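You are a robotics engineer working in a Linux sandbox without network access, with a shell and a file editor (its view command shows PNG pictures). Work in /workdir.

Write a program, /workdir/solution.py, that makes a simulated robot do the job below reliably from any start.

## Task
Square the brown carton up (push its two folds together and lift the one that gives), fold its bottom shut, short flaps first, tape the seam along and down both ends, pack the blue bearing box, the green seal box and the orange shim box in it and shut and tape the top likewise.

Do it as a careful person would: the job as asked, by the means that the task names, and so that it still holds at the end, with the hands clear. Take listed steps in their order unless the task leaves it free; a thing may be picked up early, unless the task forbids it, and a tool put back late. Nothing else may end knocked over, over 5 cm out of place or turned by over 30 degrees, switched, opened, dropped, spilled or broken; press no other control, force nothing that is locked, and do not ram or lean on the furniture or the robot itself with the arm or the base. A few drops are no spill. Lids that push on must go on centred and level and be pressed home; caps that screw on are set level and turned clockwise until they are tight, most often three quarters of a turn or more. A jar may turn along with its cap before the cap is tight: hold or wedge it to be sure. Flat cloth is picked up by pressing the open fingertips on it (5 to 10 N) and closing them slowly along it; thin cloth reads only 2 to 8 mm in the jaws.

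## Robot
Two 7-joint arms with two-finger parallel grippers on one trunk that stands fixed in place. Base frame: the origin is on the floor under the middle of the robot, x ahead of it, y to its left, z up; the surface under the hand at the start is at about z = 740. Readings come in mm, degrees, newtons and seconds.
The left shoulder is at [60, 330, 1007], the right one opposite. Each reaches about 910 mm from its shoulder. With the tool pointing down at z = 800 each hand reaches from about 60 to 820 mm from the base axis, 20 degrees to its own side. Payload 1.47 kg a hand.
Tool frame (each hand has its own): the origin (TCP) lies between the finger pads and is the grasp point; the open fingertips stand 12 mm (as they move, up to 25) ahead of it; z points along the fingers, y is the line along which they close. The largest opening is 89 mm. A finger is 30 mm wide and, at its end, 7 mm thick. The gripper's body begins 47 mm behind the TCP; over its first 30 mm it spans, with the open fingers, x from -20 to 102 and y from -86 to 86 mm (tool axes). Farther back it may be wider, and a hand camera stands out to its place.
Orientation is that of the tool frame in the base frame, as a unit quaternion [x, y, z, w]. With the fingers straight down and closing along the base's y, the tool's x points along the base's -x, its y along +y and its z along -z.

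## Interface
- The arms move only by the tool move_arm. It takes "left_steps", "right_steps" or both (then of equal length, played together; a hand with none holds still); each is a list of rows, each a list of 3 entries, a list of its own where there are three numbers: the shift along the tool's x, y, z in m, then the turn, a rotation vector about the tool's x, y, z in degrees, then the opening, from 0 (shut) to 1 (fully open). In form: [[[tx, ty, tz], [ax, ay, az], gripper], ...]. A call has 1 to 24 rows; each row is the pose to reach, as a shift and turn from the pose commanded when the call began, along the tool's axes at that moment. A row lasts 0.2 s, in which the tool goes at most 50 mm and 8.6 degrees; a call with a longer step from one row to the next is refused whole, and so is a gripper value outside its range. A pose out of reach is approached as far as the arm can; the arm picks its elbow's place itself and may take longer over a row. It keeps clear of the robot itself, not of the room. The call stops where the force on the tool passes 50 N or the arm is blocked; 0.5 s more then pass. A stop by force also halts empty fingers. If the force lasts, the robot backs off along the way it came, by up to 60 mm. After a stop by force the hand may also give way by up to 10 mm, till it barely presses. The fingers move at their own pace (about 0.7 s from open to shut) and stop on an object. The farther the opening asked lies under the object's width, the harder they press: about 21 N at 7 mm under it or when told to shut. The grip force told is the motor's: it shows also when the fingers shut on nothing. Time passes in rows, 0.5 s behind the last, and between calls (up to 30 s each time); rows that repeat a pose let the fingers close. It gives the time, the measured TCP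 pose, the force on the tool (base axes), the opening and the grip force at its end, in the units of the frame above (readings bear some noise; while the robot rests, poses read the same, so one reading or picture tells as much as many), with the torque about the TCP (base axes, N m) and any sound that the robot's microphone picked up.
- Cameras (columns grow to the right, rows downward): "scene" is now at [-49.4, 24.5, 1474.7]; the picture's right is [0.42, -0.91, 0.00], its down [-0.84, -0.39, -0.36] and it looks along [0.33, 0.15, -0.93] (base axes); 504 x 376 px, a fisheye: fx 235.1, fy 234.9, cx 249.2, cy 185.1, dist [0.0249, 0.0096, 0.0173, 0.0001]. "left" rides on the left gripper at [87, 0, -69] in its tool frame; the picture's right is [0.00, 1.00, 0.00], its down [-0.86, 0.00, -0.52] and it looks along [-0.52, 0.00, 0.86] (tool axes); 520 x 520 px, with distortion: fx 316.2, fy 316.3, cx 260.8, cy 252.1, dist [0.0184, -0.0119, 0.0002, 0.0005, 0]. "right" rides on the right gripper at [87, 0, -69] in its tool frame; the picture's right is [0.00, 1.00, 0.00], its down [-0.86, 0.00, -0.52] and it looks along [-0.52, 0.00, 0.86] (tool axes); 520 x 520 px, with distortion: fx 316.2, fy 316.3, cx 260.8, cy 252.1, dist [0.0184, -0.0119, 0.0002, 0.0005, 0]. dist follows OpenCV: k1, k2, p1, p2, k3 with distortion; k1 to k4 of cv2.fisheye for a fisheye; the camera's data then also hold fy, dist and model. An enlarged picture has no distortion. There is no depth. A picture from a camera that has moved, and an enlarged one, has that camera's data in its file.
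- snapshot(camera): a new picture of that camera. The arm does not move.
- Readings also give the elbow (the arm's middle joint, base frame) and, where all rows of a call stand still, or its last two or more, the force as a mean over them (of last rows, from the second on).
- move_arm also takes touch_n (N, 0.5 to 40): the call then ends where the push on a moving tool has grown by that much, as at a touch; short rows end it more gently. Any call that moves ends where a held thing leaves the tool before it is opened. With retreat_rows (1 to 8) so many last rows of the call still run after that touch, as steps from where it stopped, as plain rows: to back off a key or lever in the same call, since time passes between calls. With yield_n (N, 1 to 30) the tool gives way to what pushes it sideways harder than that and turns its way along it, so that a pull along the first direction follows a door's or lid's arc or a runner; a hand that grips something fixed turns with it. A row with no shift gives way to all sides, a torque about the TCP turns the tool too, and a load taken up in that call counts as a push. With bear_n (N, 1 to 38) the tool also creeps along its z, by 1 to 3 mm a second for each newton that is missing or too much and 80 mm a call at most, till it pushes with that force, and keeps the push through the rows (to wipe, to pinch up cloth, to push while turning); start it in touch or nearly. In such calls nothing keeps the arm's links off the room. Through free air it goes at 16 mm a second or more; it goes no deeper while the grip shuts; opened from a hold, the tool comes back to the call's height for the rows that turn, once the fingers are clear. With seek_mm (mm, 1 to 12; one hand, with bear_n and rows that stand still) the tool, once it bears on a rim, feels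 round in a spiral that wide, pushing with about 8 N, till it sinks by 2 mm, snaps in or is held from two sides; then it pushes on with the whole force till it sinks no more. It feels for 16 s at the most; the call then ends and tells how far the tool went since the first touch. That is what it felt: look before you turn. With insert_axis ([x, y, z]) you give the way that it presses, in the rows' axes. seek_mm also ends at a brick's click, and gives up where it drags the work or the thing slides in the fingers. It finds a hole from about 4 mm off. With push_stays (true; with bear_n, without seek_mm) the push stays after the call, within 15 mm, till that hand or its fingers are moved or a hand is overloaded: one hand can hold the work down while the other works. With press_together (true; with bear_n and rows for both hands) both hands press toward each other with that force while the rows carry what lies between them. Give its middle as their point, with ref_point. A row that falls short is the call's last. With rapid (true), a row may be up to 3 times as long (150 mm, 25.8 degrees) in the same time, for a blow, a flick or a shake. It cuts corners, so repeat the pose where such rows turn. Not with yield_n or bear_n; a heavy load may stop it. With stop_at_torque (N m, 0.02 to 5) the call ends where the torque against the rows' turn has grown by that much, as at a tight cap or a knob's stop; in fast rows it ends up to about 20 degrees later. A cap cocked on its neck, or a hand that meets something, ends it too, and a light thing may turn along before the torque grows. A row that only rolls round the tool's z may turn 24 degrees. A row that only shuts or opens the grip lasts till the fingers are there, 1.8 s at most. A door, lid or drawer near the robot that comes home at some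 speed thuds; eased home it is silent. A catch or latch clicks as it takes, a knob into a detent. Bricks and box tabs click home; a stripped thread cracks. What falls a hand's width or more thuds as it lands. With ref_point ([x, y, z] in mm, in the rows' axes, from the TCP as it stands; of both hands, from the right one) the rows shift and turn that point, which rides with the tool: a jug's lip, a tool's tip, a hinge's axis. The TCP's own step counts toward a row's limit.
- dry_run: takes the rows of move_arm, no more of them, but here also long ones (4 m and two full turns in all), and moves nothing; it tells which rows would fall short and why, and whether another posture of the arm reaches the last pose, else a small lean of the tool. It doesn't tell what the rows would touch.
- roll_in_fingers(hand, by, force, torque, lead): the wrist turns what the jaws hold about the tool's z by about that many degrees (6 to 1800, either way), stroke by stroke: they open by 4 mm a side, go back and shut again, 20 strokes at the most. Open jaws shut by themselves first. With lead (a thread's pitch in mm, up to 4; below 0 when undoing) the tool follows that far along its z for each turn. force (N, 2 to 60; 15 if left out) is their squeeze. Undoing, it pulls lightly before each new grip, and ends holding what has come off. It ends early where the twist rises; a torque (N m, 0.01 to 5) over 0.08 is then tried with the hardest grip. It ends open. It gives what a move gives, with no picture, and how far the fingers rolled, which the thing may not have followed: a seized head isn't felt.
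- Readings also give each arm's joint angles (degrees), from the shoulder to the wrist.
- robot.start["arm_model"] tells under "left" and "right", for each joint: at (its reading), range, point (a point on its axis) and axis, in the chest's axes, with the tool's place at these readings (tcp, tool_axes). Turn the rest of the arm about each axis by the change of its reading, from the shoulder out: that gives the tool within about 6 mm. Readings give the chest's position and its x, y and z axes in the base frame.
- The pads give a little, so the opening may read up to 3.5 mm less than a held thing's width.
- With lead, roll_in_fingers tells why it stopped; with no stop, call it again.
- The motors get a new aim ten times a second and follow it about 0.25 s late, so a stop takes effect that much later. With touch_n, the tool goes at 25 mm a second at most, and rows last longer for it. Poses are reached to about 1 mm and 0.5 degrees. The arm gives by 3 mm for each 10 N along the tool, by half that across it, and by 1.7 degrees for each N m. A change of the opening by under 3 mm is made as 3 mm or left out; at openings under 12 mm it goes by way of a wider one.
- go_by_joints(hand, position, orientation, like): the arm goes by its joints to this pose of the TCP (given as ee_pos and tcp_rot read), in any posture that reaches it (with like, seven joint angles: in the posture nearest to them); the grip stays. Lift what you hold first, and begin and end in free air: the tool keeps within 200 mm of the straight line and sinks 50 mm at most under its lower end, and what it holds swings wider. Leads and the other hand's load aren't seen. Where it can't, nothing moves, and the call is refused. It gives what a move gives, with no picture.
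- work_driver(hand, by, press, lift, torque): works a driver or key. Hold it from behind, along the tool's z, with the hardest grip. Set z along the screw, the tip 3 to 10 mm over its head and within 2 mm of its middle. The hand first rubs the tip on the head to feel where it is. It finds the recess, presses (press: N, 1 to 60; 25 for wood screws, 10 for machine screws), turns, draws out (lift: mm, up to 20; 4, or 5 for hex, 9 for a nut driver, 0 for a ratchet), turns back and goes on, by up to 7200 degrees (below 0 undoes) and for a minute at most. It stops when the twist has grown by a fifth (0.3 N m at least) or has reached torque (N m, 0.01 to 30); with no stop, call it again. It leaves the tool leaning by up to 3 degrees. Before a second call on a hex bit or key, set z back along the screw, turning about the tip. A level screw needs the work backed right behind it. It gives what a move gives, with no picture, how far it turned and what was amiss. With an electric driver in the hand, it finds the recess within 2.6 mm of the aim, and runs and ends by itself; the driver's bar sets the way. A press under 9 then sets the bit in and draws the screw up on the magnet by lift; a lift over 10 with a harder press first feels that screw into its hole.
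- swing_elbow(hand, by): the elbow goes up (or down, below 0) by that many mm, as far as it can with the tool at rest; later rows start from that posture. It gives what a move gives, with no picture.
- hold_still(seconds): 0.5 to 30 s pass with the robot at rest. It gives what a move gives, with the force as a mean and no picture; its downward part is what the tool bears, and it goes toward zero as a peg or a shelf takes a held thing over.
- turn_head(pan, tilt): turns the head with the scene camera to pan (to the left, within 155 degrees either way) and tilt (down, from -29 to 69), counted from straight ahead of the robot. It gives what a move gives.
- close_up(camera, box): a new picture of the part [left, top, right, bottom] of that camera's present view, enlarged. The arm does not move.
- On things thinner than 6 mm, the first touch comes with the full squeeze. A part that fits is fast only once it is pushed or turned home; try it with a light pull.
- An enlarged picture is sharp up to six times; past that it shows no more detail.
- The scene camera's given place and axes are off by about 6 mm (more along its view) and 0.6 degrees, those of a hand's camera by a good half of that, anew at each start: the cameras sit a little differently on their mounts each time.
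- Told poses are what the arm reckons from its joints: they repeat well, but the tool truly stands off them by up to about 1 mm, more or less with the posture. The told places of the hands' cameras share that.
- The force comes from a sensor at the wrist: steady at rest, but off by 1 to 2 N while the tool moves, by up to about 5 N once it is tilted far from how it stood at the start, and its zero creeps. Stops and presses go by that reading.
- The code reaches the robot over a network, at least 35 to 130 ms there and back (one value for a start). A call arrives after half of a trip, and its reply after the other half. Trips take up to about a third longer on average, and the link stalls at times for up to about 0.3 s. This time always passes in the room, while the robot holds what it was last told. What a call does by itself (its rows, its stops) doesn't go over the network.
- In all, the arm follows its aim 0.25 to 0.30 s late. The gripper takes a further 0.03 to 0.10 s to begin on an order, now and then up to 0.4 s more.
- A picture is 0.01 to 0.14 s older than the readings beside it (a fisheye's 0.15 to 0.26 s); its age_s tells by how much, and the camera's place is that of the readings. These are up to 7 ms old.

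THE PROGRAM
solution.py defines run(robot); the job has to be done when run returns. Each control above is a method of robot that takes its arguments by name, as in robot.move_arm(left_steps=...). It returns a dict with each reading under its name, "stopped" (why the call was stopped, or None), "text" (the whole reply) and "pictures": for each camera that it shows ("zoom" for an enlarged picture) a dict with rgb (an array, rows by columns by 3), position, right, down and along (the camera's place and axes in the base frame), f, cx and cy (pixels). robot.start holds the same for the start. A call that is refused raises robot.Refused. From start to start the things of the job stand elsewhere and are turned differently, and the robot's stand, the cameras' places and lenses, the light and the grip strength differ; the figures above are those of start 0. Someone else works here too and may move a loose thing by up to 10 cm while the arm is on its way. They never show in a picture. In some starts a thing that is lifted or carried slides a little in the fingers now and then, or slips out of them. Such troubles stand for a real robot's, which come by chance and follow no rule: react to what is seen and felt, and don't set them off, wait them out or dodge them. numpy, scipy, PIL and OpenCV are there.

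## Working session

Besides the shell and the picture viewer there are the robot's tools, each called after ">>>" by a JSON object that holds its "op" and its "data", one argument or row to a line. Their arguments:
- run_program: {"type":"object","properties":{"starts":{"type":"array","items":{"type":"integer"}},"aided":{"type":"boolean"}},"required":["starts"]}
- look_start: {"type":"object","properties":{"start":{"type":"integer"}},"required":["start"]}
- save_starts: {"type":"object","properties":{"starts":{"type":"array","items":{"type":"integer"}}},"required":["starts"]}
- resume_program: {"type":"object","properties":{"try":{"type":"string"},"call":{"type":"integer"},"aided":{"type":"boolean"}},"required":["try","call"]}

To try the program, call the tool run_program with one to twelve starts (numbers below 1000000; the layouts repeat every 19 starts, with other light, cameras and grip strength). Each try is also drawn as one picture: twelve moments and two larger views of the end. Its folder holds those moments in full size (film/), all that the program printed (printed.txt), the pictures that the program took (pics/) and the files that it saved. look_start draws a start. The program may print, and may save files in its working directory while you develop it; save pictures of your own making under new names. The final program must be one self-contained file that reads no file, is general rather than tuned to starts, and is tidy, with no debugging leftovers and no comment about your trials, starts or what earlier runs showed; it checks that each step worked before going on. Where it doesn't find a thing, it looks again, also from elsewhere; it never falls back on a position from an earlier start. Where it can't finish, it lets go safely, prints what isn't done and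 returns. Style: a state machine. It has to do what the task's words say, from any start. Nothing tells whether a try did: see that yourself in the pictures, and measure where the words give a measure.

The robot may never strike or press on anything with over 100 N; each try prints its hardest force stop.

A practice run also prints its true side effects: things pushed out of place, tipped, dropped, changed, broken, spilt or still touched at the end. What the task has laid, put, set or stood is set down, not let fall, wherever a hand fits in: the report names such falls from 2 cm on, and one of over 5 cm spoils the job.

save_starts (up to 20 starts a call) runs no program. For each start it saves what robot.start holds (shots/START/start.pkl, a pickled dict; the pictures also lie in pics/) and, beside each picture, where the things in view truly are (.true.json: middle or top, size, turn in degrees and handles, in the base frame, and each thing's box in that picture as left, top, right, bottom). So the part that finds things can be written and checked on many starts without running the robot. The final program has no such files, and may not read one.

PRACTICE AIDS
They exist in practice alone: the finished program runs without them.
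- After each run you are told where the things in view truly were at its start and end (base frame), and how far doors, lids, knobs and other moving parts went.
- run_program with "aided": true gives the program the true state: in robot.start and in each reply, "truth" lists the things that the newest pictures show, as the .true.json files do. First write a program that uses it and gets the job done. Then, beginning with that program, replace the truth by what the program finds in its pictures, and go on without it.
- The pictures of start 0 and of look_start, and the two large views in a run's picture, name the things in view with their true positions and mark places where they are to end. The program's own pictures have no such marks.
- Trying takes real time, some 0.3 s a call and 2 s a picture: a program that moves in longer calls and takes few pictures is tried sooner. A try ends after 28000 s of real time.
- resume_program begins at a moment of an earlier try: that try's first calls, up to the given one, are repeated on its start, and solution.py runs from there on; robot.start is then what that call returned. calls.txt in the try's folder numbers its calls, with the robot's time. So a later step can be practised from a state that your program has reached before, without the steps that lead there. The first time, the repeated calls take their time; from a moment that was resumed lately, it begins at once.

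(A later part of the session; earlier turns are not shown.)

```bash
cd /workdir; ls; wc -l src/*; cat src/a_base.py
```

```text
__pycache__
dev
pics
runs
shots
solution.py
src
start0
  347 src/a_base.py
  131 src/b_view.py
  195 src/c_sight.py
  159 src/d_poses.py
  567 src/e_job.py
 1399 total
"""Erect the carton, tape its bottom, pack three boxes in it and tape its top.

Lengths are in mm, angles in degrees, forces in N, all in the base frame unless said otherwise.
"""
import math
from collections import Counter, namedtuple

import cv2
import numpy as np
from scipy.spatial.transform import Rotation

UP = np.array([0.0, 0.0, 1.0])
TABLE = 740.0
HANDS = ("left", "right")
FULL_OPENING = 88.9

Pose = namedtuple("Pose", "p R grip")     # TCP, tool axes as columns, opening from 0 to 1
Place = namedtuple("Place", "x y yaw")    # of a thing on the table


class Trouble(Exception):
    """A step did not work; it may be tried again."""


class Slipped(Trouble):
    """What a hand held has left it."""


# ---------------------------------------------------------------- geometry

def sin(angle):
    return math.sin(math.radians(angle))


def cos(angle):
    return math.cos(math.radians(angle))


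def wrap(angle, period=360):
    return (angle + period / 2) % period - period / 2


def unit(v):
    return np.asarray(v, float) / np.linalg.norm(v)


def heading(yaw):
    return np.array([cos(yaw), sin(yaw), 0.0])


def at(place, z):
    return np.array([place.x, place.y, z], float)


def apart(a, b):
    return math.hypot(a[0] - b[0], a[1] - b[1])


def between(a, b, f):
    return Place(a.x + (b.x - a.x) * f, a.y + (b.y - a.y) * f, a.yaw + wrap(b.yaw - a.yaw) * f)


def rotation(axis, angle):
    return Rotation.from_rotvec(unit(axis) * angle, degrees=True).as_matrix()


def turn_between(first, second):
    """Rotation vector from one orientation to another, in the first one's axes."""
    return Rotation.from_matrix(first.T @ second).as_rotvec(degrees=True)


def axes(z, x):
    """Tool axes with the fingers along z and the camera toward x."""
    z = unit(z)
    x = unit(x - z * (x @ z))
    return np.column_stack([x, np.cross(z, x), z])


def leaning(toward, angle):
    """Tool axes with the fingers pointing down and by `angle` toward a level direction, the camera behind."""
    return axes(toward * sin(angle) - UP * cos(angle), -toward)


def raised(pose, by):
    return pose._replace(p=pose.p + UP * by)


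def tip_reach(grip):
    """How far the fingertips stand ahead of the TCP; they swing on links of 55 mm."""
    return math.sqrt(55 ** 2 - (grip * FULL_OPENING / 2 - 8.2) ** 2) - 30.1


def tips_at(point, R, grip):
    return Pose(point - R[:, 2] * tip_reach(grip), R, grip)


def edge_at(point, R, grip):
    """The pose with the fingertips' leading edge (away from the camera) at a point."""
    return tips_at(point + R[:, 0] * 15, R, grip)


def tips_on(point, normal, R, grip, gap=0.0):
    """The pose whose fingertips just touch a plane (or stand `gap` off it), their middle over a point."""
    reach = 13.5 * abs(normal @ R[:, 0]) + (grip * FULL_OPENING / 2 + 5) * abs(normal @ R[:, 1])
    return tips_at(point + normal * (gap + reach), R, grip)


def subdivide(starts, paths, step, turn):
    """Cuts paths that are played together into rows of at most `step` mm and `turn` degrees."""
    rows = [[] for _ in paths]
    for i in range(max(len(path) for path in paths)):
        goals = [path[min(i, len(path) - 1)] for path in paths]
        turns = [turn_between(a.R, b.R) for a, b in zip(starts, goals)]
        count = math.ceil(max(1, max(np.linalg.norm(b.p - a.p) for a, b in zip(starts, goals)) / step,
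                              max(np.linalg.norm(t) for t in turns) / turn))
        for out, a, b, t in zip(rows, starts, goals, turns):
            for f in np.linspace(0, 1, count + 1)[1:]:
                R = a.R @ Rotation.from_rotvec(t * f, degrees=True).as_matrix()
                out.append(Pose(a.p + (b.p - a.p) * f, R, b.grip))
        starts = goals
    return rows


# ---------------------------------------------------------------- arm model

class Arm:
    """Kinematics of one arm, to foresee its posture along a path."""

    ELBOW_LIMIT = 403.0     # nothing keeps the left elbow off the wall beside it, so it stays within this y

    def __init__(self, start, hand):
        model = start["arm_model"][hand]
        chest, origin = np.array(start["chest axes"], float).T, np.array(start["chest position"], float)
        self.side = 1 if hand == "left" else -1
        self.zero = np.array(model["at"], float)
        self.low, self.high = np.array(model["range"], float).T
        self.points = np.array(model["point"], float) @ chest.T + origin
        self.axes = np.array([unit(a) for a in model["axis"]]) @ chest.T
        self.tcp = chest @ np.array(model["tcp"], float) + origin
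        self.tool = Rotation.from_matrix(chest @ np.array(model["tool_axes"], float).T).as_matrix()

    def forward(self, q):
        """TCP, tool axes, and each joint's point and axis."""
        turns = Rotation.from_rotvec(self.axes * np.radians(q - self.zero)[:, None]).as_matrix()
        R, t, points, spins = np.eye(3), np.zeros(3), np.zeros((7, 3)), np.zeros((7, 3))
        for i in range(7):
            points[i], spins[i] = R @ self.points[i] + t, R @ self.axes[i]
            R = R @ turns[i]
            t = points[i] - R @ self.points[i]
        return R @ self.tcp + t, R @ self.tool, points, spins

    def solve(self, pose, q, rounds=12, elbow_y=None):
        """Joint angles for a pose by the least joint motion, as the arm does it, or None."""
        for _ in range(rounds):
            p, R, points, spins = self.forward(q)
            error = np.r_[(pose.p - p) / 200, Rotation.from_matrix(pose.R @ R.T).as_rotvec()]
            J = np.vstack([np.cross(spins, p - points).T / 200, spins.T])
            if elbow_y is not None:
                error = np.r_[error, (elbow_y - points[3, 1]) / 400]
                J = np.vstack([J, np.r_[np.cross(spins[:3], points[3] - points[:3])[:, 1] / 400, np.zeros(4)]])
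            if np.abs(error).max() < 3e-3:
                return q
            change = J.T @ np.linalg.solve(J @ J.T + 1e-3 * np.eye(len(J)), error)
            q = np.clip(q + np.degrees(change * min(1, 0.4 / np.abs(change).max())), self.low, self.high)
        return None

    def elbow_out(self, q):
        _, _, points, spins = self.forward(q)
        return points[3, 1] + 65 * spins[3, 1]

    def strain(self, q, elbow_limit):
        """Zero for a posture that is short of a stretch and clear of the joints' ends, the wall and the table."""
        margin = np.minimum(q - self.low, self.high - q).min()
        wall = max(0, self.elbow_out(q) - elbow_limit) if self.side > 0 else 0
        return 4 * (max(0, 7 - margin) + max(0, 46 - q[3]) + wall) + max(0, 1030 - self.forward(q)[2][3, 2])

    def sag(self, q, goal, start):
        """How far the tool hangs too low on a way by the joints; the leaflet stands tall at the table's back."""
        p, first = self.forward(q)[0], self.forward(start)[0]
        floor = 1040 if p[0] > max(goal.p[0], first[0], 620) + 20 else min(goal.p[2], first[2], 980) - 15
        return max(0, floor - p[2])

    def foresee(self, q, path):
        """The worst strain along a path of poses, from the joint angles q on."""
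        limit = max(self.ELBOW_LIMIT, self.elbow_out(q) + 0.5)
        worst = 0.0
        for pose in subdivide([Pose(*self.forward(q)[:2], 0)], [path], 30, 7)[0]:
            q = self.solve(pose, q)
            if q is None:
                return math.inf
            worst = max(worst, self.strain(q, limit))
        return worst

    def best_posture(self, now, path):
        """(strain, joint angles) of the elbow-up posture at path[0] that suits the way there and the rest best."""
        shoulder = self.points[0]
        wrist = path[0].p - path[0].R[:, 2] * 200 - shoulder
        bearing = -self.side * math.degrees(math.atan2(wrist[1], wrist[0]))
        limit = max(self.ELBOW_LIMIT, self.elbow_out(now) + 0.5)
        best = (math.inf, math.inf, None)
        for roll in (-110, 0, 110):
            plain = self.solve(path[0], np.array([bearing, 10, 0, 100, 0, 70, roll], float), 40)
            if plain is None or plain[5] < 0:
                continue
            elbow = self.forward(plain)[2][3, 1]
            for inward in (0, 30, 60, 100, -40):
                q = self.solve(path[0], plain, 40, elbow - self.side * inward)
                if q is None:
                    continue
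                way = [now + (q - now) * f for f in np.linspace(0.1, 1, 10)]
                strain = max(self.strain(part, limit) + self.sag(part, path[0], now) for part in way)
                strain = max(strain, self.strain(q, self.ELBOW_LIMIT))
                cost = 0.03 * abs(q[2]) + 0.01 * abs(q[6] - now[6])
                if strain + cost < best[0]:
                    strain = max(strain, self.foresee(q, path))
                    if strain + cost < best[0]:
                        best = (strain + cost, strain, q)
        return best[1:]


# ---------------------------------------------------------------- motion

class Body:
    """The robot's controls, in terms of poses in the base frame."""

    def __init__(self, robot):
        self.robot = robot
        self.reply = robot.start
        self.arms = {hand: Arm(robot.start, hand) for hand in HANDS}
        self.pose = {hand: self.measured(hand)._replace(grip=self.width(hand) / FULL_OPENING) for hand in HANDS}
        self.holds = dict.fromkeys(HANDS, False)
        self.heard = ""

    def call(self, name, **arguments):
        try:
            reply = getattr(self.robot, name)(**arguments)
        except self.robot.Refused as refusal:
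            raise Trouble(f"{name} was refused: {refusal}") from None
        if "left_ee_pos" in reply:
            self.reply = reply
        self.heard += str(reply.get("heard") or "")
        return reply

    def measured(self, hand):
        return Pose(np.array(self.reply[hand + "_ee_pos"], float),
                    Rotation.from_quat(self.reply[hand + "_tcp_rot"]).as_matrix(), None)

    def joints(self, hand):
        return np.array(self.reply[hand + "_joint angles"], float)

    def force(self, hand):
        return np.array(self.reply[hand + "_wrist_force"], float)

    def width(self, hand):
        return min(FULL_OPENING, self.reply[hand + "_width"])

    def settle(self, *hands):
        """Takes the measured pose as the commanded one."""
        for hand in hands:
            self.pose[hand] = self.measured(hand)._replace(grip=self.pose[hand].grip)

    def move(self, step=45, turn=8, dwell=0, touch=None, **paths):
        """Plays lists of poses (left=..., right=...) together; True if it ended at a touch of `touch` N."""
        hands = list(paths)
        rows = subdivide([self.pose[hand] for hand in hands], list(paths.values()), step, turn)
        rows = {hand: poses + poses[-1:] * dwell for hand, poses in zip(hands, rows)}
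        while rows[hands[0]]:
            left = len(rows[hands[0]])
            count = math.ceil(left / math.ceil(left / 24))
            arguments = {} if touch is None else {"touch_n": touch}
            for hand in hands:
                base = self.pose[hand]
                arguments[hand + "_steps"] = [
                    [(base.R.T @ (row.p - base.p) / 1000).tolist(), turn_between(base.R, row.R).tolist(),
                     float(row.grip)] for row in rows[hand][:count]]
            reply = self.call("move_arm", **arguments)
            for hand in hands:
                self.pose[hand] = rows[hand][count - 1]
            why = reply["stopped"]
            if why or "out of reach" in reply["text"]:
                self.settle(*hands)
                if not why:
                    raise Trouble("a pose was out of reach")
                if touch is not None and "as was asked" in why:
                    return True
                if "left the tool" not in why:
                    raise Trouble(why)
                self.check_holds()
                count = max(1, min(range(count), key=lambda i: sum(self.off(hand, rows[hand][i]) for hand in hands)))
            rows = {hand: poses[count:] for hand, poses in rows.items()}
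        self.check_holds()
        return False

    def both(self, pairs, **options):
        return self.move(left=[pair[0] for pair in pairs], right=[pair[1] for pair in pairs], **options)

    def off(self, hand, pose):
        now = self.pose[hand]
        return np.linalg.norm(pose.p - now.p) + 3 * np.linalg.norm(turn_between(now.R, pose.R))

    def check_holds(self):
        for hand in HANDS:
            if self.holds[hand] and self.width(hand) < self.holds[hand] - 8:
                self.holds[hand] = False
                raise Slipped(f"what the {hand} hand held has slipped out")

    def set_grip(self, hand, grip):
        self.move(**{hand: [self.pose[hand]._replace(grip=grip)]}, dwell=3)

    def go_by_joints(self, hand, pose, posture):
        reply = self.call("go_by_joints", hand=hand, position=pose.p.tolist(),
                          orientation=Rotation.from_matrix(pose.R).as_quat().tolist(), like=posture.tolist())
        self.settle(hand)
        if reply["stopped"]:
            raise Trouble(reply["stopped"])
        self.check_holds()

    def plan(self, hand, path):
        """(strain, posture to take first or None) for following a path of poses."""
        arm, now = self.arms[hand], self.joints(hand)
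        direct = arm.foresee(now, path)
        awkward = now[5] < 0 or abs(now[2]) > 50 or arm.strain(now, Arm.ELBOW_LIMIT) > 0
        if direct > 0 or awkward or np.linalg.norm(turn_between(self.pose[hand].R, path[0].R)) > 120:
            strain, posture = arm.best_posture(now, path)
            if strain <= direct + 5:
                return strain, posture
        return direct, None

    def prepare(self, **paths):
        """Takes each hand through free air to its path's first pose, in a posture that can follow the rest."""
        for hand, path in paths.items():
            strain, posture = self.plan(hand, path)
            if strain > 40:
                raise Trouble(f"the {hand} arm has no posture for the way")
            if posture is not None:
                self.go_by_joints(hand, path[0], posture)
        far = {hand: path[:1] for hand, path in paths.items()
               if self.off(hand, path[0]) > 3 or abs(path[0].grip - self.pose[hand].grip) > 0.01}
        if far:
            self.move(**far, dwell=1)
            self.settle(*far)

    def prepare_both(self, pairs):
        self.prepare(left=[pair[0] for pair in pairs], right=[pair[1] for pair in pairs])

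    def raise_elbow(self, hand):
        self.call("swing_elbow", hand=hand, by=200)
```

```bash
cd /workdir; cat src/d_poses.py; cat src/e_job.py
```

```text
# ---------------------------------------------------------------- poses of the hands

PARK = (Pose(np.array([440.0, 250.0, 1120.0]), axes(-UP, heading(0)), 1),
        Pose(np.array([430.0, -400.0, 1150.0]), axes(-UP, heading(0)), 1))
HINGE = {"bottom": TABLE + LONG_FLAP + WALL, "top": TABLE + WALL + 5}     # of the upper flaps, while that side is up
FRONT_TO_MIDDLE = 75.0      # along the flat carton, from the wall that stays on the table to its middle


def overhead(x, y, z):
    """The hand's camera looks straight down at a point."""
    return Pose(np.array([x - 40.0, y, z]), leaning(heading(180), -31), 1)


def at_ends(place, reach, z):
    """Both hands stand off the carton's ends and look at it."""
    u = heading(place.yaw)
    return [Pose(at(place, z) - d * reach, leaning(d, 20), 1) for d in (u, -u)]


def pressing(place, z):
    """Both hands' fingertips on the flat carton, on a line through its middle."""
    u = heading(place.yaw)
    return [tips_on(at(place, z) - d * 95, UP, leaning(d, 12), 0.35) for d in (u, -u)]


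def squaring(place, opened, squeeze):
    """The fingertips on the two folds while the walls stand at an angle; past 40 the whole carton rocks."""
    u = heading(place.yaw)
    rocked = np.interp(opened, [40, 90, 135], [0, 25, 53]) if opened > 0 else np.interp(-opened, [95, 104, 128, 134], [4, 15, 44, 52])
    rise = abs(opened) - rocked
    pivot = at(place, TABLE + CARD) + u * 110
    high = np.interp(abs(opened), [20, 70], [0, 1])
    left = pivot + 220 * (UP * sin(rocked) - u * cos(rocked)) - (1 - high) * UP * 0.9 - high * u * 3
    right = pivot + 150 * (UP * sin(rise) + u * cos(rise)) + high * (u * 3 - UP * 6)
    return [edge_at(left + u * squeeze, leaning(u, max(6, rise - 62)), 0.55),
            edge_at(right - u * squeeze, leaning(-u, 6), 0.55)]


def clamping(place, z, roll, squeeze):
    """The open fingertips on the middles of both end walls."""
    u, up = heading(place.yaw), UP * cos(roll) + heading(place.yaw + 90) * sin(roll)
    return [edge_at(at(place, z) - d * (LENGTH / 2 - squeeze), axes(d * sin(32) - up * cos(32), -d), 0.8)
            for d in (u, -u)]


def on_flap(hinge, inward, angle, radius, R, grip, gap):
    """The fingertips on the outside of a flap that is folded in by an angle."""
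    normal, along = UP * sin(angle) - inward * cos(angle), inward * sin(angle) + UP * cos(angle)
    return tips_on(hinge + along * radius, normal, R, grip, gap + CARD / 2)


def on_short_flaps(place, z, angle, gap=0):
    u, lean = heading(place.yaw), np.interp(angle, [0, 60, 135, 170], [25, 18, 8, 0])
    return [on_flap(at(place, z) - d * (LENGTH - CARD) / 2, d, angle, 50, leaning(d, lean), 0.3, gap) for d in (u, -u)]


def on_long_flaps(place, z, angle, gap=0):
    lean = np.interp(angle, [0, 60], [8, 22])
    return [on_flap(at(place, z) - heading(yaw) * (WIDTH - CARD) / 2, heading(yaw), angle, 56,
                    leaning(heading(yaw + 45), lean), 0, gap) for yaw in (place.yaw - 90, place.yaw + 90)]


def both_raised(pair, by):
    return [raised(pose, by) for pose in pair]


# ---------------------------------------------------------------- the small boxes

GRIP_DEPTH = 14.0
# In the order of packing: the box's middle and the camera's bearing in the carton's axes, and how far toward
# the camera the fingers take the box.  The hand fits into the carton only on a slant.
PACKING = {"green": (-56, -21, 42, 19), "orange": (61, -26, 135, 19), "blue": (11, 27, -52, 12)}
Grip = namedtuple("Grip", "turn offset lean")     # the camera stands `turn` degrees from the box's length


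def extent(box, yaw):
    return (box.size[0] * abs(cos(yaw - box.yaw)) + box.size[1] * abs(sin(yaw - box.yaw))) / 2


def gap(a, b):
    """The room between two footprints; below zero where they overlap."""
    return max(abs((at(a, 0) - at(b, 0)) @ heading(yaw)) - extent(a, yaw) - extent(b, yaw)
               for yaw in (a.yaw, a.yaw + 90, b.yaw, b.yaw + 90))


def across(box, grip):
    return box.size[0] if grip.turn % 180 else box.size[1]


def on_box(box, grip, floor, spare=None):
    """The hand on a box that stands on `floor`: gripping it, or with so many mm to spare."""
    toward, width = heading(box.yaw + grip.turn), across(box, grip)
    z = floor + box.size[2] - GRIP_DEPTH + 15 * abs(sin(grip.lean))
    pose = tips_at(at(box, z) + toward * grip.offset, leaning(-toward, grip.lean), width / FULL_OPENING)
    return pose._replace(grip=min(1, (width + (-8 if spare is None else spare)) / FULL_OPENING))


def finger_room(box, grip, others):
    """The least room that the open fingers have beside other things."""
    yaw = box.yaw + grip.turn
    middles = [at(box, 0) + heading(yaw) * grip.offset + heading(yaw + side) * (across(box, grip) / 2 + 10)
               for side in (90, -90)]
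    return min((gap(Box(*middle[:2], yaw, (32 + abs(grip.lean), 10)), other) for middle in middles for other in others),
               default=math.inf)


def above(pose, z):
    """A pose at a height over another, drawn in where the left arm would not reach."""
    out = pose.p[:2] - pose.R[:2, 2] * 200 - (60, 330)
    p = pose.p[:2] - unit(out) * max(0, np.linalg.norm(out) - 640)
    return pose._replace(p=np.array([*p, z]))


def drag_path(flat, goal):
    """Places on the flat carton's way; its far corner never swings out toward the leaflet."""
    def depth(place):
        return extent(Box(*place, (FLAT_LENGTH, FLAT_WIDTH)), 0)
    shares = np.linspace(0, 1, 7)
    return [place._replace(x=place.x + depth(flat) * (1 - f) + depth(goal) * f - depth(place))
            for f, place in zip(shares, [between(flat, goal, f) for f in shares])]


# ---------------------------------------------------------------- the tape gun

GUN_STAND = Place(590.0, -482.0, 60.0)      # where it lies between uses
GUN_READY = (-190, 60, -35)                 # where its roller waits before the seam: along, up, tilt
GUN_GRIP = np.array([0.0, 4.0, 7.0])        # the handle in the jaws: along x, along z, pitch
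ROLLER_TO_GRIP = np.array([-183.0, -33.0, 0.0])     # toward the nose, away from the roll, along the roller


def on_gun(place, tilt=0):
    """The hand on the gun's handle, the camera over its tail; tilted, the gun stands on the rim of its roll."""
    nose = heading(place.yaw)
    turn = rotation(nose, -tilt)
    handle = posed(np.array([[-42.0, HANDLE_Y, max(GUN_MIDDLE * cos(tilt), 24 * cos(tilt) + 82 * sin(tilt))]]),
                   on_table(place))[0]
    return Pose(handle + turn @ UP * GUN_GRIP[1], turn @ leaning(nose, GUN_GRIP[2]), 0)


def on_gun_reversed(place):
    return on_gun(place)._replace(R=axes(-UP, heading(place.yaw)))


def gun_lift():
    """From the gun's stand into the air.  The table bears it till its weight can no longer twist it in the jaws."""
    ahead = heading(GUN_STAND.yaw - 78)
    aloft = Pose(np.array([620.0, -440.0, 1020.0]), rotation(ahead, 80) @ axes(ahead, UP), 0)
    return [on_gun(GUN_STAND, tilt) for tilt in (0, 10, 20, 30, 40, 50, 62)] + [aloft]


def taping(place, top, held, along, up, tilt):
    """The gun's roller at a point over the seam's line, its nose pointing down and by `tilt` backward."""
    way = -heading(place.yaw)
    nose, side = -UP * cos(tilt) - way * sin(tilt), way * cos(tilt) - UP * sin(tilt)
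    gun = np.column_stack([nose, side, np.cross(nose, side)])
    tool = axes(np.array([sin(held[2]), 0, cos(held[2])]), np.array([-1.0, 0, 0]))
    return Pose(at(place, top + up) + way * along + gun @ (ROLLER_TO_GRIP - tool @ [held[0], 0, held[1]]), gun @ tool, 0)


class Roller:
    """Guides the gun's roller over the seam's line.  Points are (along, up, tilt) from the middle of the top."""

    def __init__(self, body, place, top, held):
        self.body, self.place, self.top, self.held = body, place, top, held
        self.weight = body.force("right")
        self.shift = np.zeros(3)        # by how much the carton was felt to lie elsewhere

    def move(self, *points, **options):
        self.body.move(right=[taping(self.place, self.top, self.held, *(point + self.shift)) for point in points],
                       **options)

    def roll(self, *point, facing, least, step=5):
        """Rolls on to a point of a face that leans by `facing` from the top, and bears there with `least` N."""
        normal = UP * cos(facing) - heading(self.place.yaw) * sin(facing)
        give = 0.35 + 0.8 * sin(point[2] - facing) ** 2      # mm to the N
        for _ in range(8):
            self.move(point, step=step, turn=4, dwell=2)
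            felt = (self.body.force("right") - self.weight) @ normal
            self.shift += np.array([sin(facing), cos(facing), 0]) * np.clip((felt - least - 2.5) * give, -2.5, 4)
            if felt > least:
                return
        raise Trouble("the roller does not reach the carton")


# ---------------------------------------------------------------- the job

class Job:
    """Each state looks, acts, checks, and returns the name of the next state."""

    def __init__(self, robot):
        self.body = Body(robot)
        self.eyes = Eyes(self.body)
        self.side = "bottom"        # the side of the carton that is being shut
        self.home = None            # where the carton is worked on
        self.flat = self.carton = self.gun = self.gun_home = None
        self.boxes = {}             # those on the table
        self.packed = []
        self.way_back = []          # poses on which the hand that holds something can lay it down

    # ---- looking

    def search(self, name, find, x, y):
        """Looks for a thing from the head, first around a point, then from above with each hand."""
        self.lift_hands(1000 if self.carton else 900)
        self.body.prepare_both([PARK])
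        for spot in ((x, y), (540, 230), (520, -90), (570, -450)):
            found = find(self.eyes.scene(*spot))
            if found:
                return found
        for hand, y in (("left", 280), ("left", 40), ("right", -200), ("right", -450)):
            self.body.prepare(**{hand: [overhead(580, y, 1080)]})
            found = find(self.eyes.hand(hand))
            if found:
                return found
        raise Trouble(f"the {name} is nowhere to be seen")

    def search_box(self, colour):
        self.boxes[colour] = self.search(f"{colour} box", lambda view: find_box(view, colour, self.gun), 540, 230)

    def outline_from_ends(self, solids, place):
        views = [self.eyes.hand(hand, slack=4) for hand in HANDS]
        sights = [(view, view.mask("brown")) for view in views]
        found, quality = best_fit(sights, solids, [place], (24, 24, 0, 9))
        if quality < 0.55:
            starts = [Place(place.x + x, place.y + y, place.yaw + turn)
                      for x in range(-100, 101, 50) for y in range(-100, 101, 50) for turn in (-25, 0, 25)]
            found, quality = best_fit(sights, solids, starts, (30, 30, 0, 14))
        return found if quality > 0.45 else None

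    def see_flat(self):
        for _ in range(3):
            expected = self.flat
            self.body.prepare_both([at_ends(expected._replace(yaw=-90), 200, 950)])
            self.flat = self.outline_from_ends(FLAT, expected) or self.search("carton", find_flat, *expected[:2])
            if apart(self.flat, expected) < 30:
                return self.flat
        raise Trouble("the flat carton does not stay where it is seen")

    def see_carton(self, solids, z=1010):
        """Where the erected carton is, if it has the shape of these solids."""
        for _ in range(3):
            expected = self.carton
            self.body.prepare_both([at_ends(expected, 213, z)])
            found = self.outline_from_ends(solids, expected)
            self.carton = found or self.search("carton", lambda view: find_erected(view, solids, expected), *expected[:2])
            if found and apart(found, expected) < 30:
                return found
        raise Trouble("the carton does not stay where it is seen")

    def see_standing(self, short, long):
        return self.see_carton(standing(HINGE[self.side], short, long), HINGE[self.side] + 100)

    def see_gun(self, grip):
        """The right hand comes to hover over the gun's handle."""
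        for _ in range(4):
            expected = self.gun
            pose = grip(expected)._replace(grip=1)
            hover = raised(pose._replace(p=pose.p + pose.R[:, 0] * 45), 210)
            self.body.prepare(right=[hover, raised(pose, 60), pose] + (gun_lift() if grip is on_gun else []))
            found = find_gun(self.eyes.hand("right"))
            self.gun = found or self.search("tape gun", find_gun, *expected[:2])
            if found and apart(found, expected) < 25:
                return found
        raise Trouble("the tape gun does not stay where it is seen")

    # ---- shared moves

    def lift_hands(self, z=1000):
        low = {hand: [raised(pose, z - pose.p[2])] for hand, pose in self.body.pose.items() if pose.p[2] < z - 5}
        if low:
            self.body.move(**low)

    def close_on(self, hand, grip, width, name):
        self.body.set_grip(hand, grip)
        if not width - 5 < self.body.width(hand) < width + 3:
            self.body.set_grip(hand, min(1, (max(width, self.body.width(hand)) + 12) / FULL_OPENING))
            raise Trouble(f"the fingers did not close on the {name}")
        self.body.holds[hand] = self.body.width(hand)

    def release(self, hand, grip):
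        self.body.holds[hand] = False
        self.body.set_grip(hand, grip)

    def reach_down(self, hand, pose, name):
        """The open fingers go down round a thing, gently."""
        self.body.move(**{hand: [raised(pose, 45)]}, dwell=1)
        if self.body.move(**{hand: [pose]}, step=5, touch=5):
            raise Trouble(f"a finger touched down beside the {name}")

    def clamp_and_carry(self, goal, heights, turn=False, lift=6):
        """Both hands clamp the end walls and take the carton to a place; a turn rolls it over by a quarter."""
        start, body = self.carton, self.body

        def hold(f, squeeze, up=0):
            z = heights[0] * cos(90 * f) + heights[1] * sin(90 * f) if turn else heights[0]
            return clamping(between(start, goal, f), TABLE + z + up, 90 * f - 45 if turn else 0, squeeze)

        way = [hold(f, 4, lift) for f in np.linspace(0, 1, 13 if turn else 7)]
        come, leave = [hold(0, -50, 60), hold(0, -25)], [hold(1, -35), hold(1, -55, 60)]
        z = max(body.pose["left"].p[2], 950)
        body.prepare_both([at_ends(start, 213, z)] + come + way + leave + [at_ends(goal, 213, z)])
        body.both(come)
        body.both([hold(0, -7)], step=10)
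        body.both([hold(0, 4)], step=2.5, dwell=2)
        pinch = (body.force("right") - body.force("left")) @ heading(start.yaw) / 2
        if pinch > 1:
            body.both(way, step=12)
            body.both([hold(1, 4)], step=3, dwell=1)
            self.carton = goal
        else:
            leave = [hold(0, -35), hold(0, -55, 60)]
        body.both([hold(pinch > 1, -10)], step=3)
< truncated lines 315-405 >
...0, -450)
        rough = self.search("carton", find_flat, 520, -90)
        depth = free_depth(self.eyes.scene(650, -50))
        for colour in BOX_SIZES:
            self.search_box(colour)
        self.body.prepare(left=[overhead(660, 130, 1075)], right=[overhead(660, -300, 1075)])
        self.flat = self.outline_from_ends(FLAT, rough) or rough
        error = at(rough, 0) - at(self.flat, 0)
        if np.linalg.norm(error) < 35:
            self.eyes.scene_error += error
            depth -= error[0]
            self.boxes = {colour: box._replace(x=box.x - error[0], y=box.y - error[1]) for colour, box in self.boxes.items()}
        self.home = Place(min(495, depth - 165), -30, -90)
        return "park_gun"

    def flat_home(self):
        return self.home._replace(y=self.home.y - FRONT_TO_MIDDLE)

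    def slide_gun(self, goal):
        """Slides the gun over the table; a grip from the nose's side keeps the wrist off its stop."""
        start = self.see_gun(on_gun_reversed)
        goal = goal()
        self.reach_down("right", on_gun_reversed(start)._replace(grip=0.5), "tape gun")
        self.close_on("right", 0, 22, "tape gun")
        self.way_back = []
        self.body.move(right=[on_gun_reversed(between(start, goal, f)) for f in (0.5, 1)], step=20, turn=6, dwell=1)
        self.gun = goal
        self.release("right", 0.5)
        self.body.move(right=[raised(self.body.pose["right"], 215)])
        found = self.see_gun(on_gun_reversed)
        return apart(found, goal) < 20 and abs(wrap(found.yaw - goal.yaw)) < 10

    def park_gun(self):
        def stand():
            if apart(self.gun, GUN_STAND) > 1:
                self.gun_home = self.gun
            return GUN_STAND
        self.slide_gun(stand)
        return "clear"

    def clear(self):
        """Moves the boxes that are in the way."""
        blocking = [colour for colour, box in self.boxes.items() if any(gap(box, area) < 0 for area in self.work_area())]
        if not blocking:
            return "align"
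        if not any(self.move_box(colour) for colour in sorted(blocking, key=lambda colour: -self.boxes[colour].y)):
            if not any(self.move_box(colour) for colour in self.boxes if colour not in blocking):
                raise Trouble("a box that is in the way can't be gripped")
        return "clear"

    def align(self):
        """Drags the flat carton, pressed under the fingertips, to lie square before the robot."""
        flat, goal, body = self.see_flat(), self.flat_home(), self.body
        turn = wrap(goal.yaw - flat.yaw)
        if apart(flat, goal) < 15 and abs(turn) < 5:
            return "square"
        way = drag_path(flat, goal)
        way = way[:1 + int(6 * min(1, 48 / max(1, abs(turn))))]
        skew = -90 - (way[0].yaw + way[-1].yaw) / 2
        lines = [place._replace(yaw=place.yaw + skew) for place in way]
        body.prepare_both([pressing(lines[0], 930)] + [pressing(line, TABLE) for line in lines] + [pressing(lines[-1], 930)])
        body.both([pressing(lines[0], TABLE + 25)])
        for z in (4, 2.5, 1, -0.5, -2):
            body.both([pressing(lines[0], TABLE + z)], step=4, dwell=2)
            if min(body.force(hand)[2] for hand in HANDS) > 6:
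                break
        body.both([pressing(line, TABLE + z) for line in lines[1:]], step=12, turn=4, dwell=1)
        self.flat = way[-1]
        body.both([pressing(lines[-1], TABLE + 20)], step=8)
        self.lift_hands(930)
        return "align"

    def square(self):
        """Pushes the folds together, lifts the one that gives, and bends the creases well past square."""
        flat, body = self.flat, self.body
        u = heading(flat.yaw)
        place = Place(*(at(flat, 0) - u * FRONT_TO_MIDDLE)[:2], flat.yaw)
        rising = [squaring(place, *step) for step in ((5, 11), (8, 11), (12, 11), (16, 11), (20, 9))]
        lifting = [squaring(place, *step) for step in ((25, 6), (30, 4), (35, 3), (40, 2))]
        bending = [squaring(place, angle, 2) for angle in np.linspace(45, 134, 12)]
        easing = [squaring(place, -angle, 2) for angle in (128, 120, 112, 104, 98, 95)]
        outside = squaring(place, 2, -9)
        body.prepare_both([at_ends(flat, 200, 950), outside] + lifting + bending + easing)
        body.both([both_raised(outside, 15)])
        body.both([outside], step=4)
        body.both([squaring(place, 2, 11)], step=3, dwell=2)
        body.both(rising, step=5)
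        body.both(lifting, step=7)
        body.both(bending, step=12, turn=4, dwell=12)
        body.both(easing, step=12, turn=4, dwell=2)
        left, right = easing[-1]
        body.move(left=[left._replace(p=left.p - u * 9)], step=2)
        body.move(left=[left._replace(p=left.p - u * 30 + UP * 20)],
                  right=[right._replace(p=right.p + u * 8 + UP * 10), right._replace(p=right.p + u * 30 + UP * 20)], step=4)
        self.lift_hands(950)
        self.carton, self.flat = place, None
        return "stand"

    def stand(self):
        """Turns the squared carton bottom up."""
        self.see_carton(LYING)
        self.clamp_and_carry(self.home, (WIDTH / 2, FLAT_WIDTH / 2), turn=True, lift=10)
        return "fold_short"

    def fold(self, poses, angles, back):
        place, z, body = self.carton, HINGE[self.side], self.body
        near, u = poses(place, z, 0, 20), heading(place.yaw)
        come = [[pose._replace(p=pose.p - d * 130) for pose, d in zip(near, (u, -u))], near]
        push = [poses(place, z, angle) for angle in angles]
        leave = [poses(place, z, angle, 3) for angle in back]
        body.prepare_both([at_ends(place, 213, z + 100)] + come + push + leave)
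        body.both(come)
        body.both(push, step=10, dwell=4)
        felt = min(np.linalg.norm(body.force(hand)) for hand in HANDS)
        body.both(leave, step=10)
        body.both([both_raised(leave[-1], 70)], step=25)
        return felt

    def fold_short(self):
        """Folds the short flaps far down inside, so that they spring back no further than level."""
        self.see_standing(0, 0)
        if self.fold(on_short_flaps, np.linspace(0, 163, 13), np.linspace(150, 65, 7)) < 1:
            raise Trouble("a short flap was not felt")
        return "fold_long"

    def fold_long(self):
        self.see_standing(90, 0)
        if self.fold(on_long_flaps, (0, 10, 20, 30, 45, 55, 65, 75, 82, 88, 94), (85, 70, 55, 40, 30)) < 1:
            raise Trouble("a long flap was not felt")
        return "turn_to_gun"

    def clamp_height(self):
        return [HINGE[self.side] - TABLE - (48 if self.side == "bottom" else 35)]

    def turn_to_gun(self):
        """Sets the carton on the slant at which the right arm can draw the gun over it."""
        found, goal = self.see_standing(90, 50), Place(self.home.x, -28, -60)
        if apart(found, goal) < 10 and abs(found.yaw - goal.yaw) < 3:
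            return "tape"
        self.clamp_and_carry(goal, self.clamp_height(), lift=3)
        return "turn_to_gun"

    def tape(self):
        """The left hand holds the flaps down while the right one draws the gun up one end, over and down the other."""
        place, top, body = self.carton, HINGE[self.side] + 2, self.body
        way, far = -heading(place.yaw), heading(place.yaw + 90)

        def on_seam(up, grip):
            return tips_on(at(place, top + up) + way * 55, UP, leaning(-way, 25), grip)

        def beside_seam(along, out, up):
            return tips_on(at(place, top + up) + way * along + far * out, UP, leaning(-heading(place.yaw + 110), 26), 0.5)

        aside = beside_seam(200, 120, 90)
        first_hold = [on_seam(30, 0.75), on_seam(15, 0.65), on_seam(3, 0.55), on_seam(-6, 0.55)]
        body.prepare(left=[on_seam(90, 0.75), first_hold[-1], aside, beside_seam(70, 58, -6), aside])
        body.move(left=[on_seam(50, 0.75)])
        body.move(left=first_hold, step=4, dwell=2)
        if body.force("left")[2] < 2:
            raise Trouble("the flaps were not felt under the left hand")
        roller = Roller(body, place, top, self.take_gun(taping(place, top, GUN_GRIP, *GUN_READY)))

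        roller.move((-150, 40, -30), (-150, -58, -40), (-135, -58, -40))
        body.heard = ""
        roller.roll(-119, -58, -40, facing=-90, least=5.5, step=4)
        roller.roll(-119, -25, -40, facing=-90, least=4)
        roller.move((-119, -4, -40), step=5)
        if "rip" not in body.heard:
            raise Trouble("the tape does not take hold")
        roller.move((-121, 5, -30), step=3)
        roller.roll(-118, 10, -18, facing=-30, least=1.5, step=3)
        for point in ((-109, 11, -8), (-68, 11, 4), (-31, 11, 9)):
            roller.roll(*point, facing=0, least=4.5)
        body.move(left=[raised(body.pose["left"], 15)], step=4)
        body.move(left=[on_seam(60, 0.55)._replace(p=on_seam(60, 0.55).p + way * 30), aside])
        roller.roll(-29, 10, 9, facing=0, least=4.5)
        for point in ((5, 10, 14), (40, 10, 20), (70, 10, 32), (92, 10, 43)):
            body.raise_elbow("right")
            roller.roll(*point, facing=0, least=4, step=8)
        roller.roll(104, 10, 55, facing=0, least=2.5, step=4)
        body.move(left=[beside_seam(70, 98, 50), beside_seam(70, 58, 15)])
        body.move(left=[beside_seam(70, 58, -6)], step=4, dwell=2)
        roller.move((112, 8, 57), (116, 2, 58), step=3)
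        roller.roll(113, -12, 58, facing=90, least=2.5, step=3)
        roller.roll(113, -60, 58, facing=90, least=2.5)
        body.heard = ""
        roller.move((117, -60, 50), (117, -60, 36), turn=2, dwell=3)
        roller.move((160, -60, 36), step=6, dwell=2)
        cut = "snap" in body.heard
        body.move(left=[beside_seam(70, 78, 40), aside])
        roller.move((160, 36, 36), (100, 36, 20), (-60, 36, 5), GUN_READY)
        body.raise_elbow("right")
        self.lay_gun_down()
        if not cut:
            raise Trouble("the tape was not heard to part")
        return "check_tape"

    def take_gun(self, ready):
        """Lifts the gun to a pose; returns how its handle sits in the jaws by then."""
        body = self.body
        found = self.see_gun(on_gun)
        self.reach_down("right", on_gun(found)._replace(grip=0.5), "tape gun")
        self.close_on("right", 0, 22, "tape gun")
        self.way_back = []
        first = handle_in_jaws(self.eyes.hand("right"), body.measured("right"))
        lift = gun_lift()
        body.move(right=lift[:1], step=20, turn=6)
        self.gun = GUN_STAND
        body.raise_elbow("right")
        self.way_back = [ready] + lift[::-1]
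        body.move(right=lift[1:] + [ready])
        body.raise_elbow("right")
        now = handle_in_jaws(self.eyes.hand("right"), body.measured("right"))
        slip = np.zeros(3) if first is None or now is None else now - first
        return GUN_GRIP + slip if (np.abs(slip) > (4, 3, 1.2)).any() else GUN_GRIP

    def lay_gun_down(self):
        self.body.move(right=self.way_back, dwell=1)
        self.release("right", 0.5)
        self.body.move(right=[raised(self.body.pose["right"], 215)])

    def check_tape(self):
        self.see_standing(90, 90)
        return "turn_upright" if self.side == "bottom" else "return_gun"

    def turn_upright(self):
        """Squares the carton to the robot again and rolls it onto its side."""
        if abs(self.carton.yaw - self.home.yaw) > 8 or apart(self.carton, self.home) > 25:
            self.clamp_and_carry(self.home, self.clamp_height())
            self.see_standing(90, 90)
        self.clamp_and_carry(self.home, (FLAT_WIDTH / 2, WIDTH / 2), turn=True, lift=10)
        return "set_on_bottom"

    def set_on_bottom(self):
        self.see_carton(ON_ITS_SIDE)
        self.clamp_and_carry(self.home, (WIDTH / 2, WALL / 2 + 6), turn=True, lift=10)
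        self.side = "top"
        return "pack"

    def pack(self):
        colour = next((colour for colour in PACKING if colour not in self.packed), None)
        if colour is None:
            return "fold_short"
        place, body = self.see_standing(0, 0), self.body
        x, y, bearing, offset = PACKING[colour]

        def grips(box):
            return [Grip(turn, offset, 0) for turn in range(0, 360, 90 if box.size[0] == box.size[1] else 180)]

        def onward(box, grip):
            inside = Box(*posed(np.array([[x, y, 0]]), on_table(place))[0, :2], place.yaw + bearing - grip.turn, box.size)
            end = on_box(inside, grip, TABLE + 2 * CARD)
            return [above(on_box(box, grip, TABLE), 965), above(end, 965), above(end, 935), end]

        self.lift_hands(985)
        body.prepare(right=[PARK[1]])
        grip = self.take_box(colour, grips, onward)
        if grip is None:
            if not self.move_box(colour):
                raise Trouble(f"the {colour} box can't be gripped")
            return "pack"
        path = onward(self.boxes[colour], grip)
        body.move(left=path[:-1], step=30, dwell=1)
        self.way_back = [path[1]] + self.way_back
        self.set_down(path[-1], 8)
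        body.move(left=[above(body.pose["left"], 985)], step=20)
        del self.boxes[colour]
        self.packed.append(colour)
        return "pack"

    def return_gun(self):
        self.lift_hands()
        self.body.prepare(left=[PARK[0]])
        return "hands_clear" if self.slide_gun(lambda: self.gun_home) else "return_gun"

    def hands_clear(self):
        self.lift_hands()
        self.body.prepare_both([PARK])
        return "done"

    # ---- after trouble

    def let_go(self):
        """Lays down what a hand holds and takes both hands up out of the way."""
        body = self.body
        if body.holds["left"]:
            body.move(left=[above(body.pose["left"], self.way_back[0].p[2])], step=20)
            body.move(left=self.way_back[:-1] + [raised(self.way_back[-1], 15)], step=30)
            self.set_down(self.way_back[-1], 14)
        for hand in HANDS:
            if not body.holds[hand]:
                pose = body.pose[hand]
                body.move(**{hand: [pose._replace(p=pose.p - pose.R[:, 2] * 40)]}, step=10)
        if body.holds["right"]:
            if self.way_back:
                body.move(right=[raised(body.pose["right"], 80)], step=20)
            self.way_back = self.way_back or [body.pose["right"]]
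            self.lay_gun_down()
        self.lift_hands()


def work(job, state):
    visits = Counter()
    while state != "done":
        visits[state, job.side] += 1
        if visits[state, job.side] > 8:
            print(f"Not done: the job stopped at '{state}', on the carton's {job.side}.")
            return
        try:
            state = getattr(job, state)()
        except Trouble as trouble:
            print(f"{state}: {trouble}")
            visits[state, job.side] += 1
            try:
                job.let_go()
            except Trouble as another:
                print(f"letting go: {another}")
    print("Done: the carton is packed and taped.")


def run(robot):
    work(Job(robot), "survey")
```

```bash
cd /workdir; sed -n 152,250p src/e_job.py
```

```text
            self.carton = goal
        else:
            leave = [hold(0, -35), hold(0, -55, 60)]
        body.both([hold(pinch > 1, -10)], step=3)
        body.both(leave, step=25)
        self.lift_hands(950)
        if pinch <= 1:
            raise Trouble("the hands did not get hold of the carton")

    # ---- the small boxes

    def work_area(self):
        """Footprints that the carton and the low parts of the hands will cover."""
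        area = [Box(self.home.x, -60, 0, (290, 440))]
        if self.flat:
            area += [Box(*place, (FLAT_LENGTH + 30, FLAT_WIDTH + 30)) for place in drag_path(self.flat, self.flat_home())]
        return area

    def free_slot(self, colour, grip):
        """The nearest place for a box that is well clear of the work and of the other boxes."""
        box, others = self.boxes[colour], [other for name, other in self.boxes.items() if name != colour]
        slots = [Box(x, y, -grip.turn, box.size) for x in range(460, 651, 10) for y in range(220, 381, 10)]
        slots = [slot for slot in slots if all(gap(slot, area) > 12 for area in self.work_area())
                 and all(gap(slot, other) > 28 for other in others)]
        if not slots:
            raise Trouble(f"there is no free place for the {colour} box")
        return min(slots, key=lambda slot: 0.5 * apart(slot, box) + apart(slot, (560, 240)))

    def box_way(self, colour, grips, onward):
        """The first grip that has room and that the arm can follow through, with its poses, or None."""
        box = self.boxes[colour]
        others = [other for name, other in self.boxes.items() if name != colour]
        others += [Box(*self.flat, (FLAT_LENGTH, FLAT_WIDTH))] if self.flat and box.size[2] < 28 else []
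        for grip in sorted(grips, key=lambda grip: abs(grip.lean) - min(8, finger_room(box, grip, others))):
            if finger_room(box, grip, others) > 1:
                pose = on_box(box, grip, TABLE, FULL_OPENING)
                path = [above(pose, 985), above(pose, 890), raised(pose, 45), pose] + onward(box, grip)
                path.append(above(path[-1], 985))
                if self.body.plan("left", path)[0] < 10:
                    return grip, path
        return None

    def take_box(self, colour, grips, onward):
        """Grips a box; returns the grip, or None if none of these will do."""
        for _ in range(4):
            expected, way = self.boxes[colour], self.box_way(colour, grips(self.boxes[colour]), onward)
            if way is None:
                return None
            grip, path = way
            self.body.prepare(left=path)
            self.body.move(left=path[1:2], dwell=1)
            box = find_box(self.eyes.hand("left"), colour, self.gun)
            if box is None:
                self.search_box(colour)
                continue
            period = 90 if box.size[0] == box.size[1] else 180
            box = self.boxes[colour] = box._replace(yaw=expected.yaw + wrap(box.yaw - expected.yaw, period))
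            if box.size == expected.size and apart(box, expected) < 15 and abs(box.yaw - expected.yaw) < 12:
                self.reach_down("left", on_box(box, grip, TABLE, 11), f"{colour} box")
                self.close_on("left", on_box(box, grip, TABLE).grip, across(box, grip), f"{colour} box")
                self.way_back = [above(on_box(box, grip, TABLE), 985), on_box(box, grip, TABLE)]
                return grip
            self.body.move(left=path[:1])
        raise Trouble(f"the {colour} box does not stay where it is seen")

    def set_down(self, pose, spare):
        """Lowers the held box till it stands, and lets go."""
        if self.body.move(left=[raised(pose, -6)], step=5, touch=4) and self.body.pose["left"].p[2] > pose.p[2] + 12:
            raise Trouble("the box met something on its way down")
        self.release("left", min(1, (self.body.width("left") + spare) / FULL_OPENING))

    def move_box(self, colour):
        """Sets a box on a free place; False if it can't be gripped as things lie."""
        def grips(box):
            return [Grip(turn, 0, lean) for turn in (0, 180, 90, 270) for lean in (0, 20, -20)]

        def onward(box, grip):
            end = on_box(self.free_slot(colour, grip), grip, TABLE)
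            return [raised(on_box(box, grip, TABLE), 46), raised(end, 46), raised(end, 10), end]

        grip = self.take_box(colour, grips, onward)
        if grip is None:
            return False
        path, slot = onward(self.boxes[colour], grip), self.free_slot(colour, grip)
        self.body.move(left=path[:-1], step=25)
        self.boxes[colour], self.way_back = slot, [path[1], path[-1]]
        self.set_down(path[-1], 14)
        self.body.move(left=[above(self.body.pose["left"], 985)])
        return True

    # ---- states

    def survey(self):
        self.eyes.aim_head(0, 50)
        self.gun = self.gun_home = self.search("tape gun", find_gun, 570, -450)
        rough = self.search("carton", find_flat, 520, -90)
        depth = free_depth(self.eyes.scene(650, -50))
        for colour in BOX_SIZES:
            self.search_box(colour)
```

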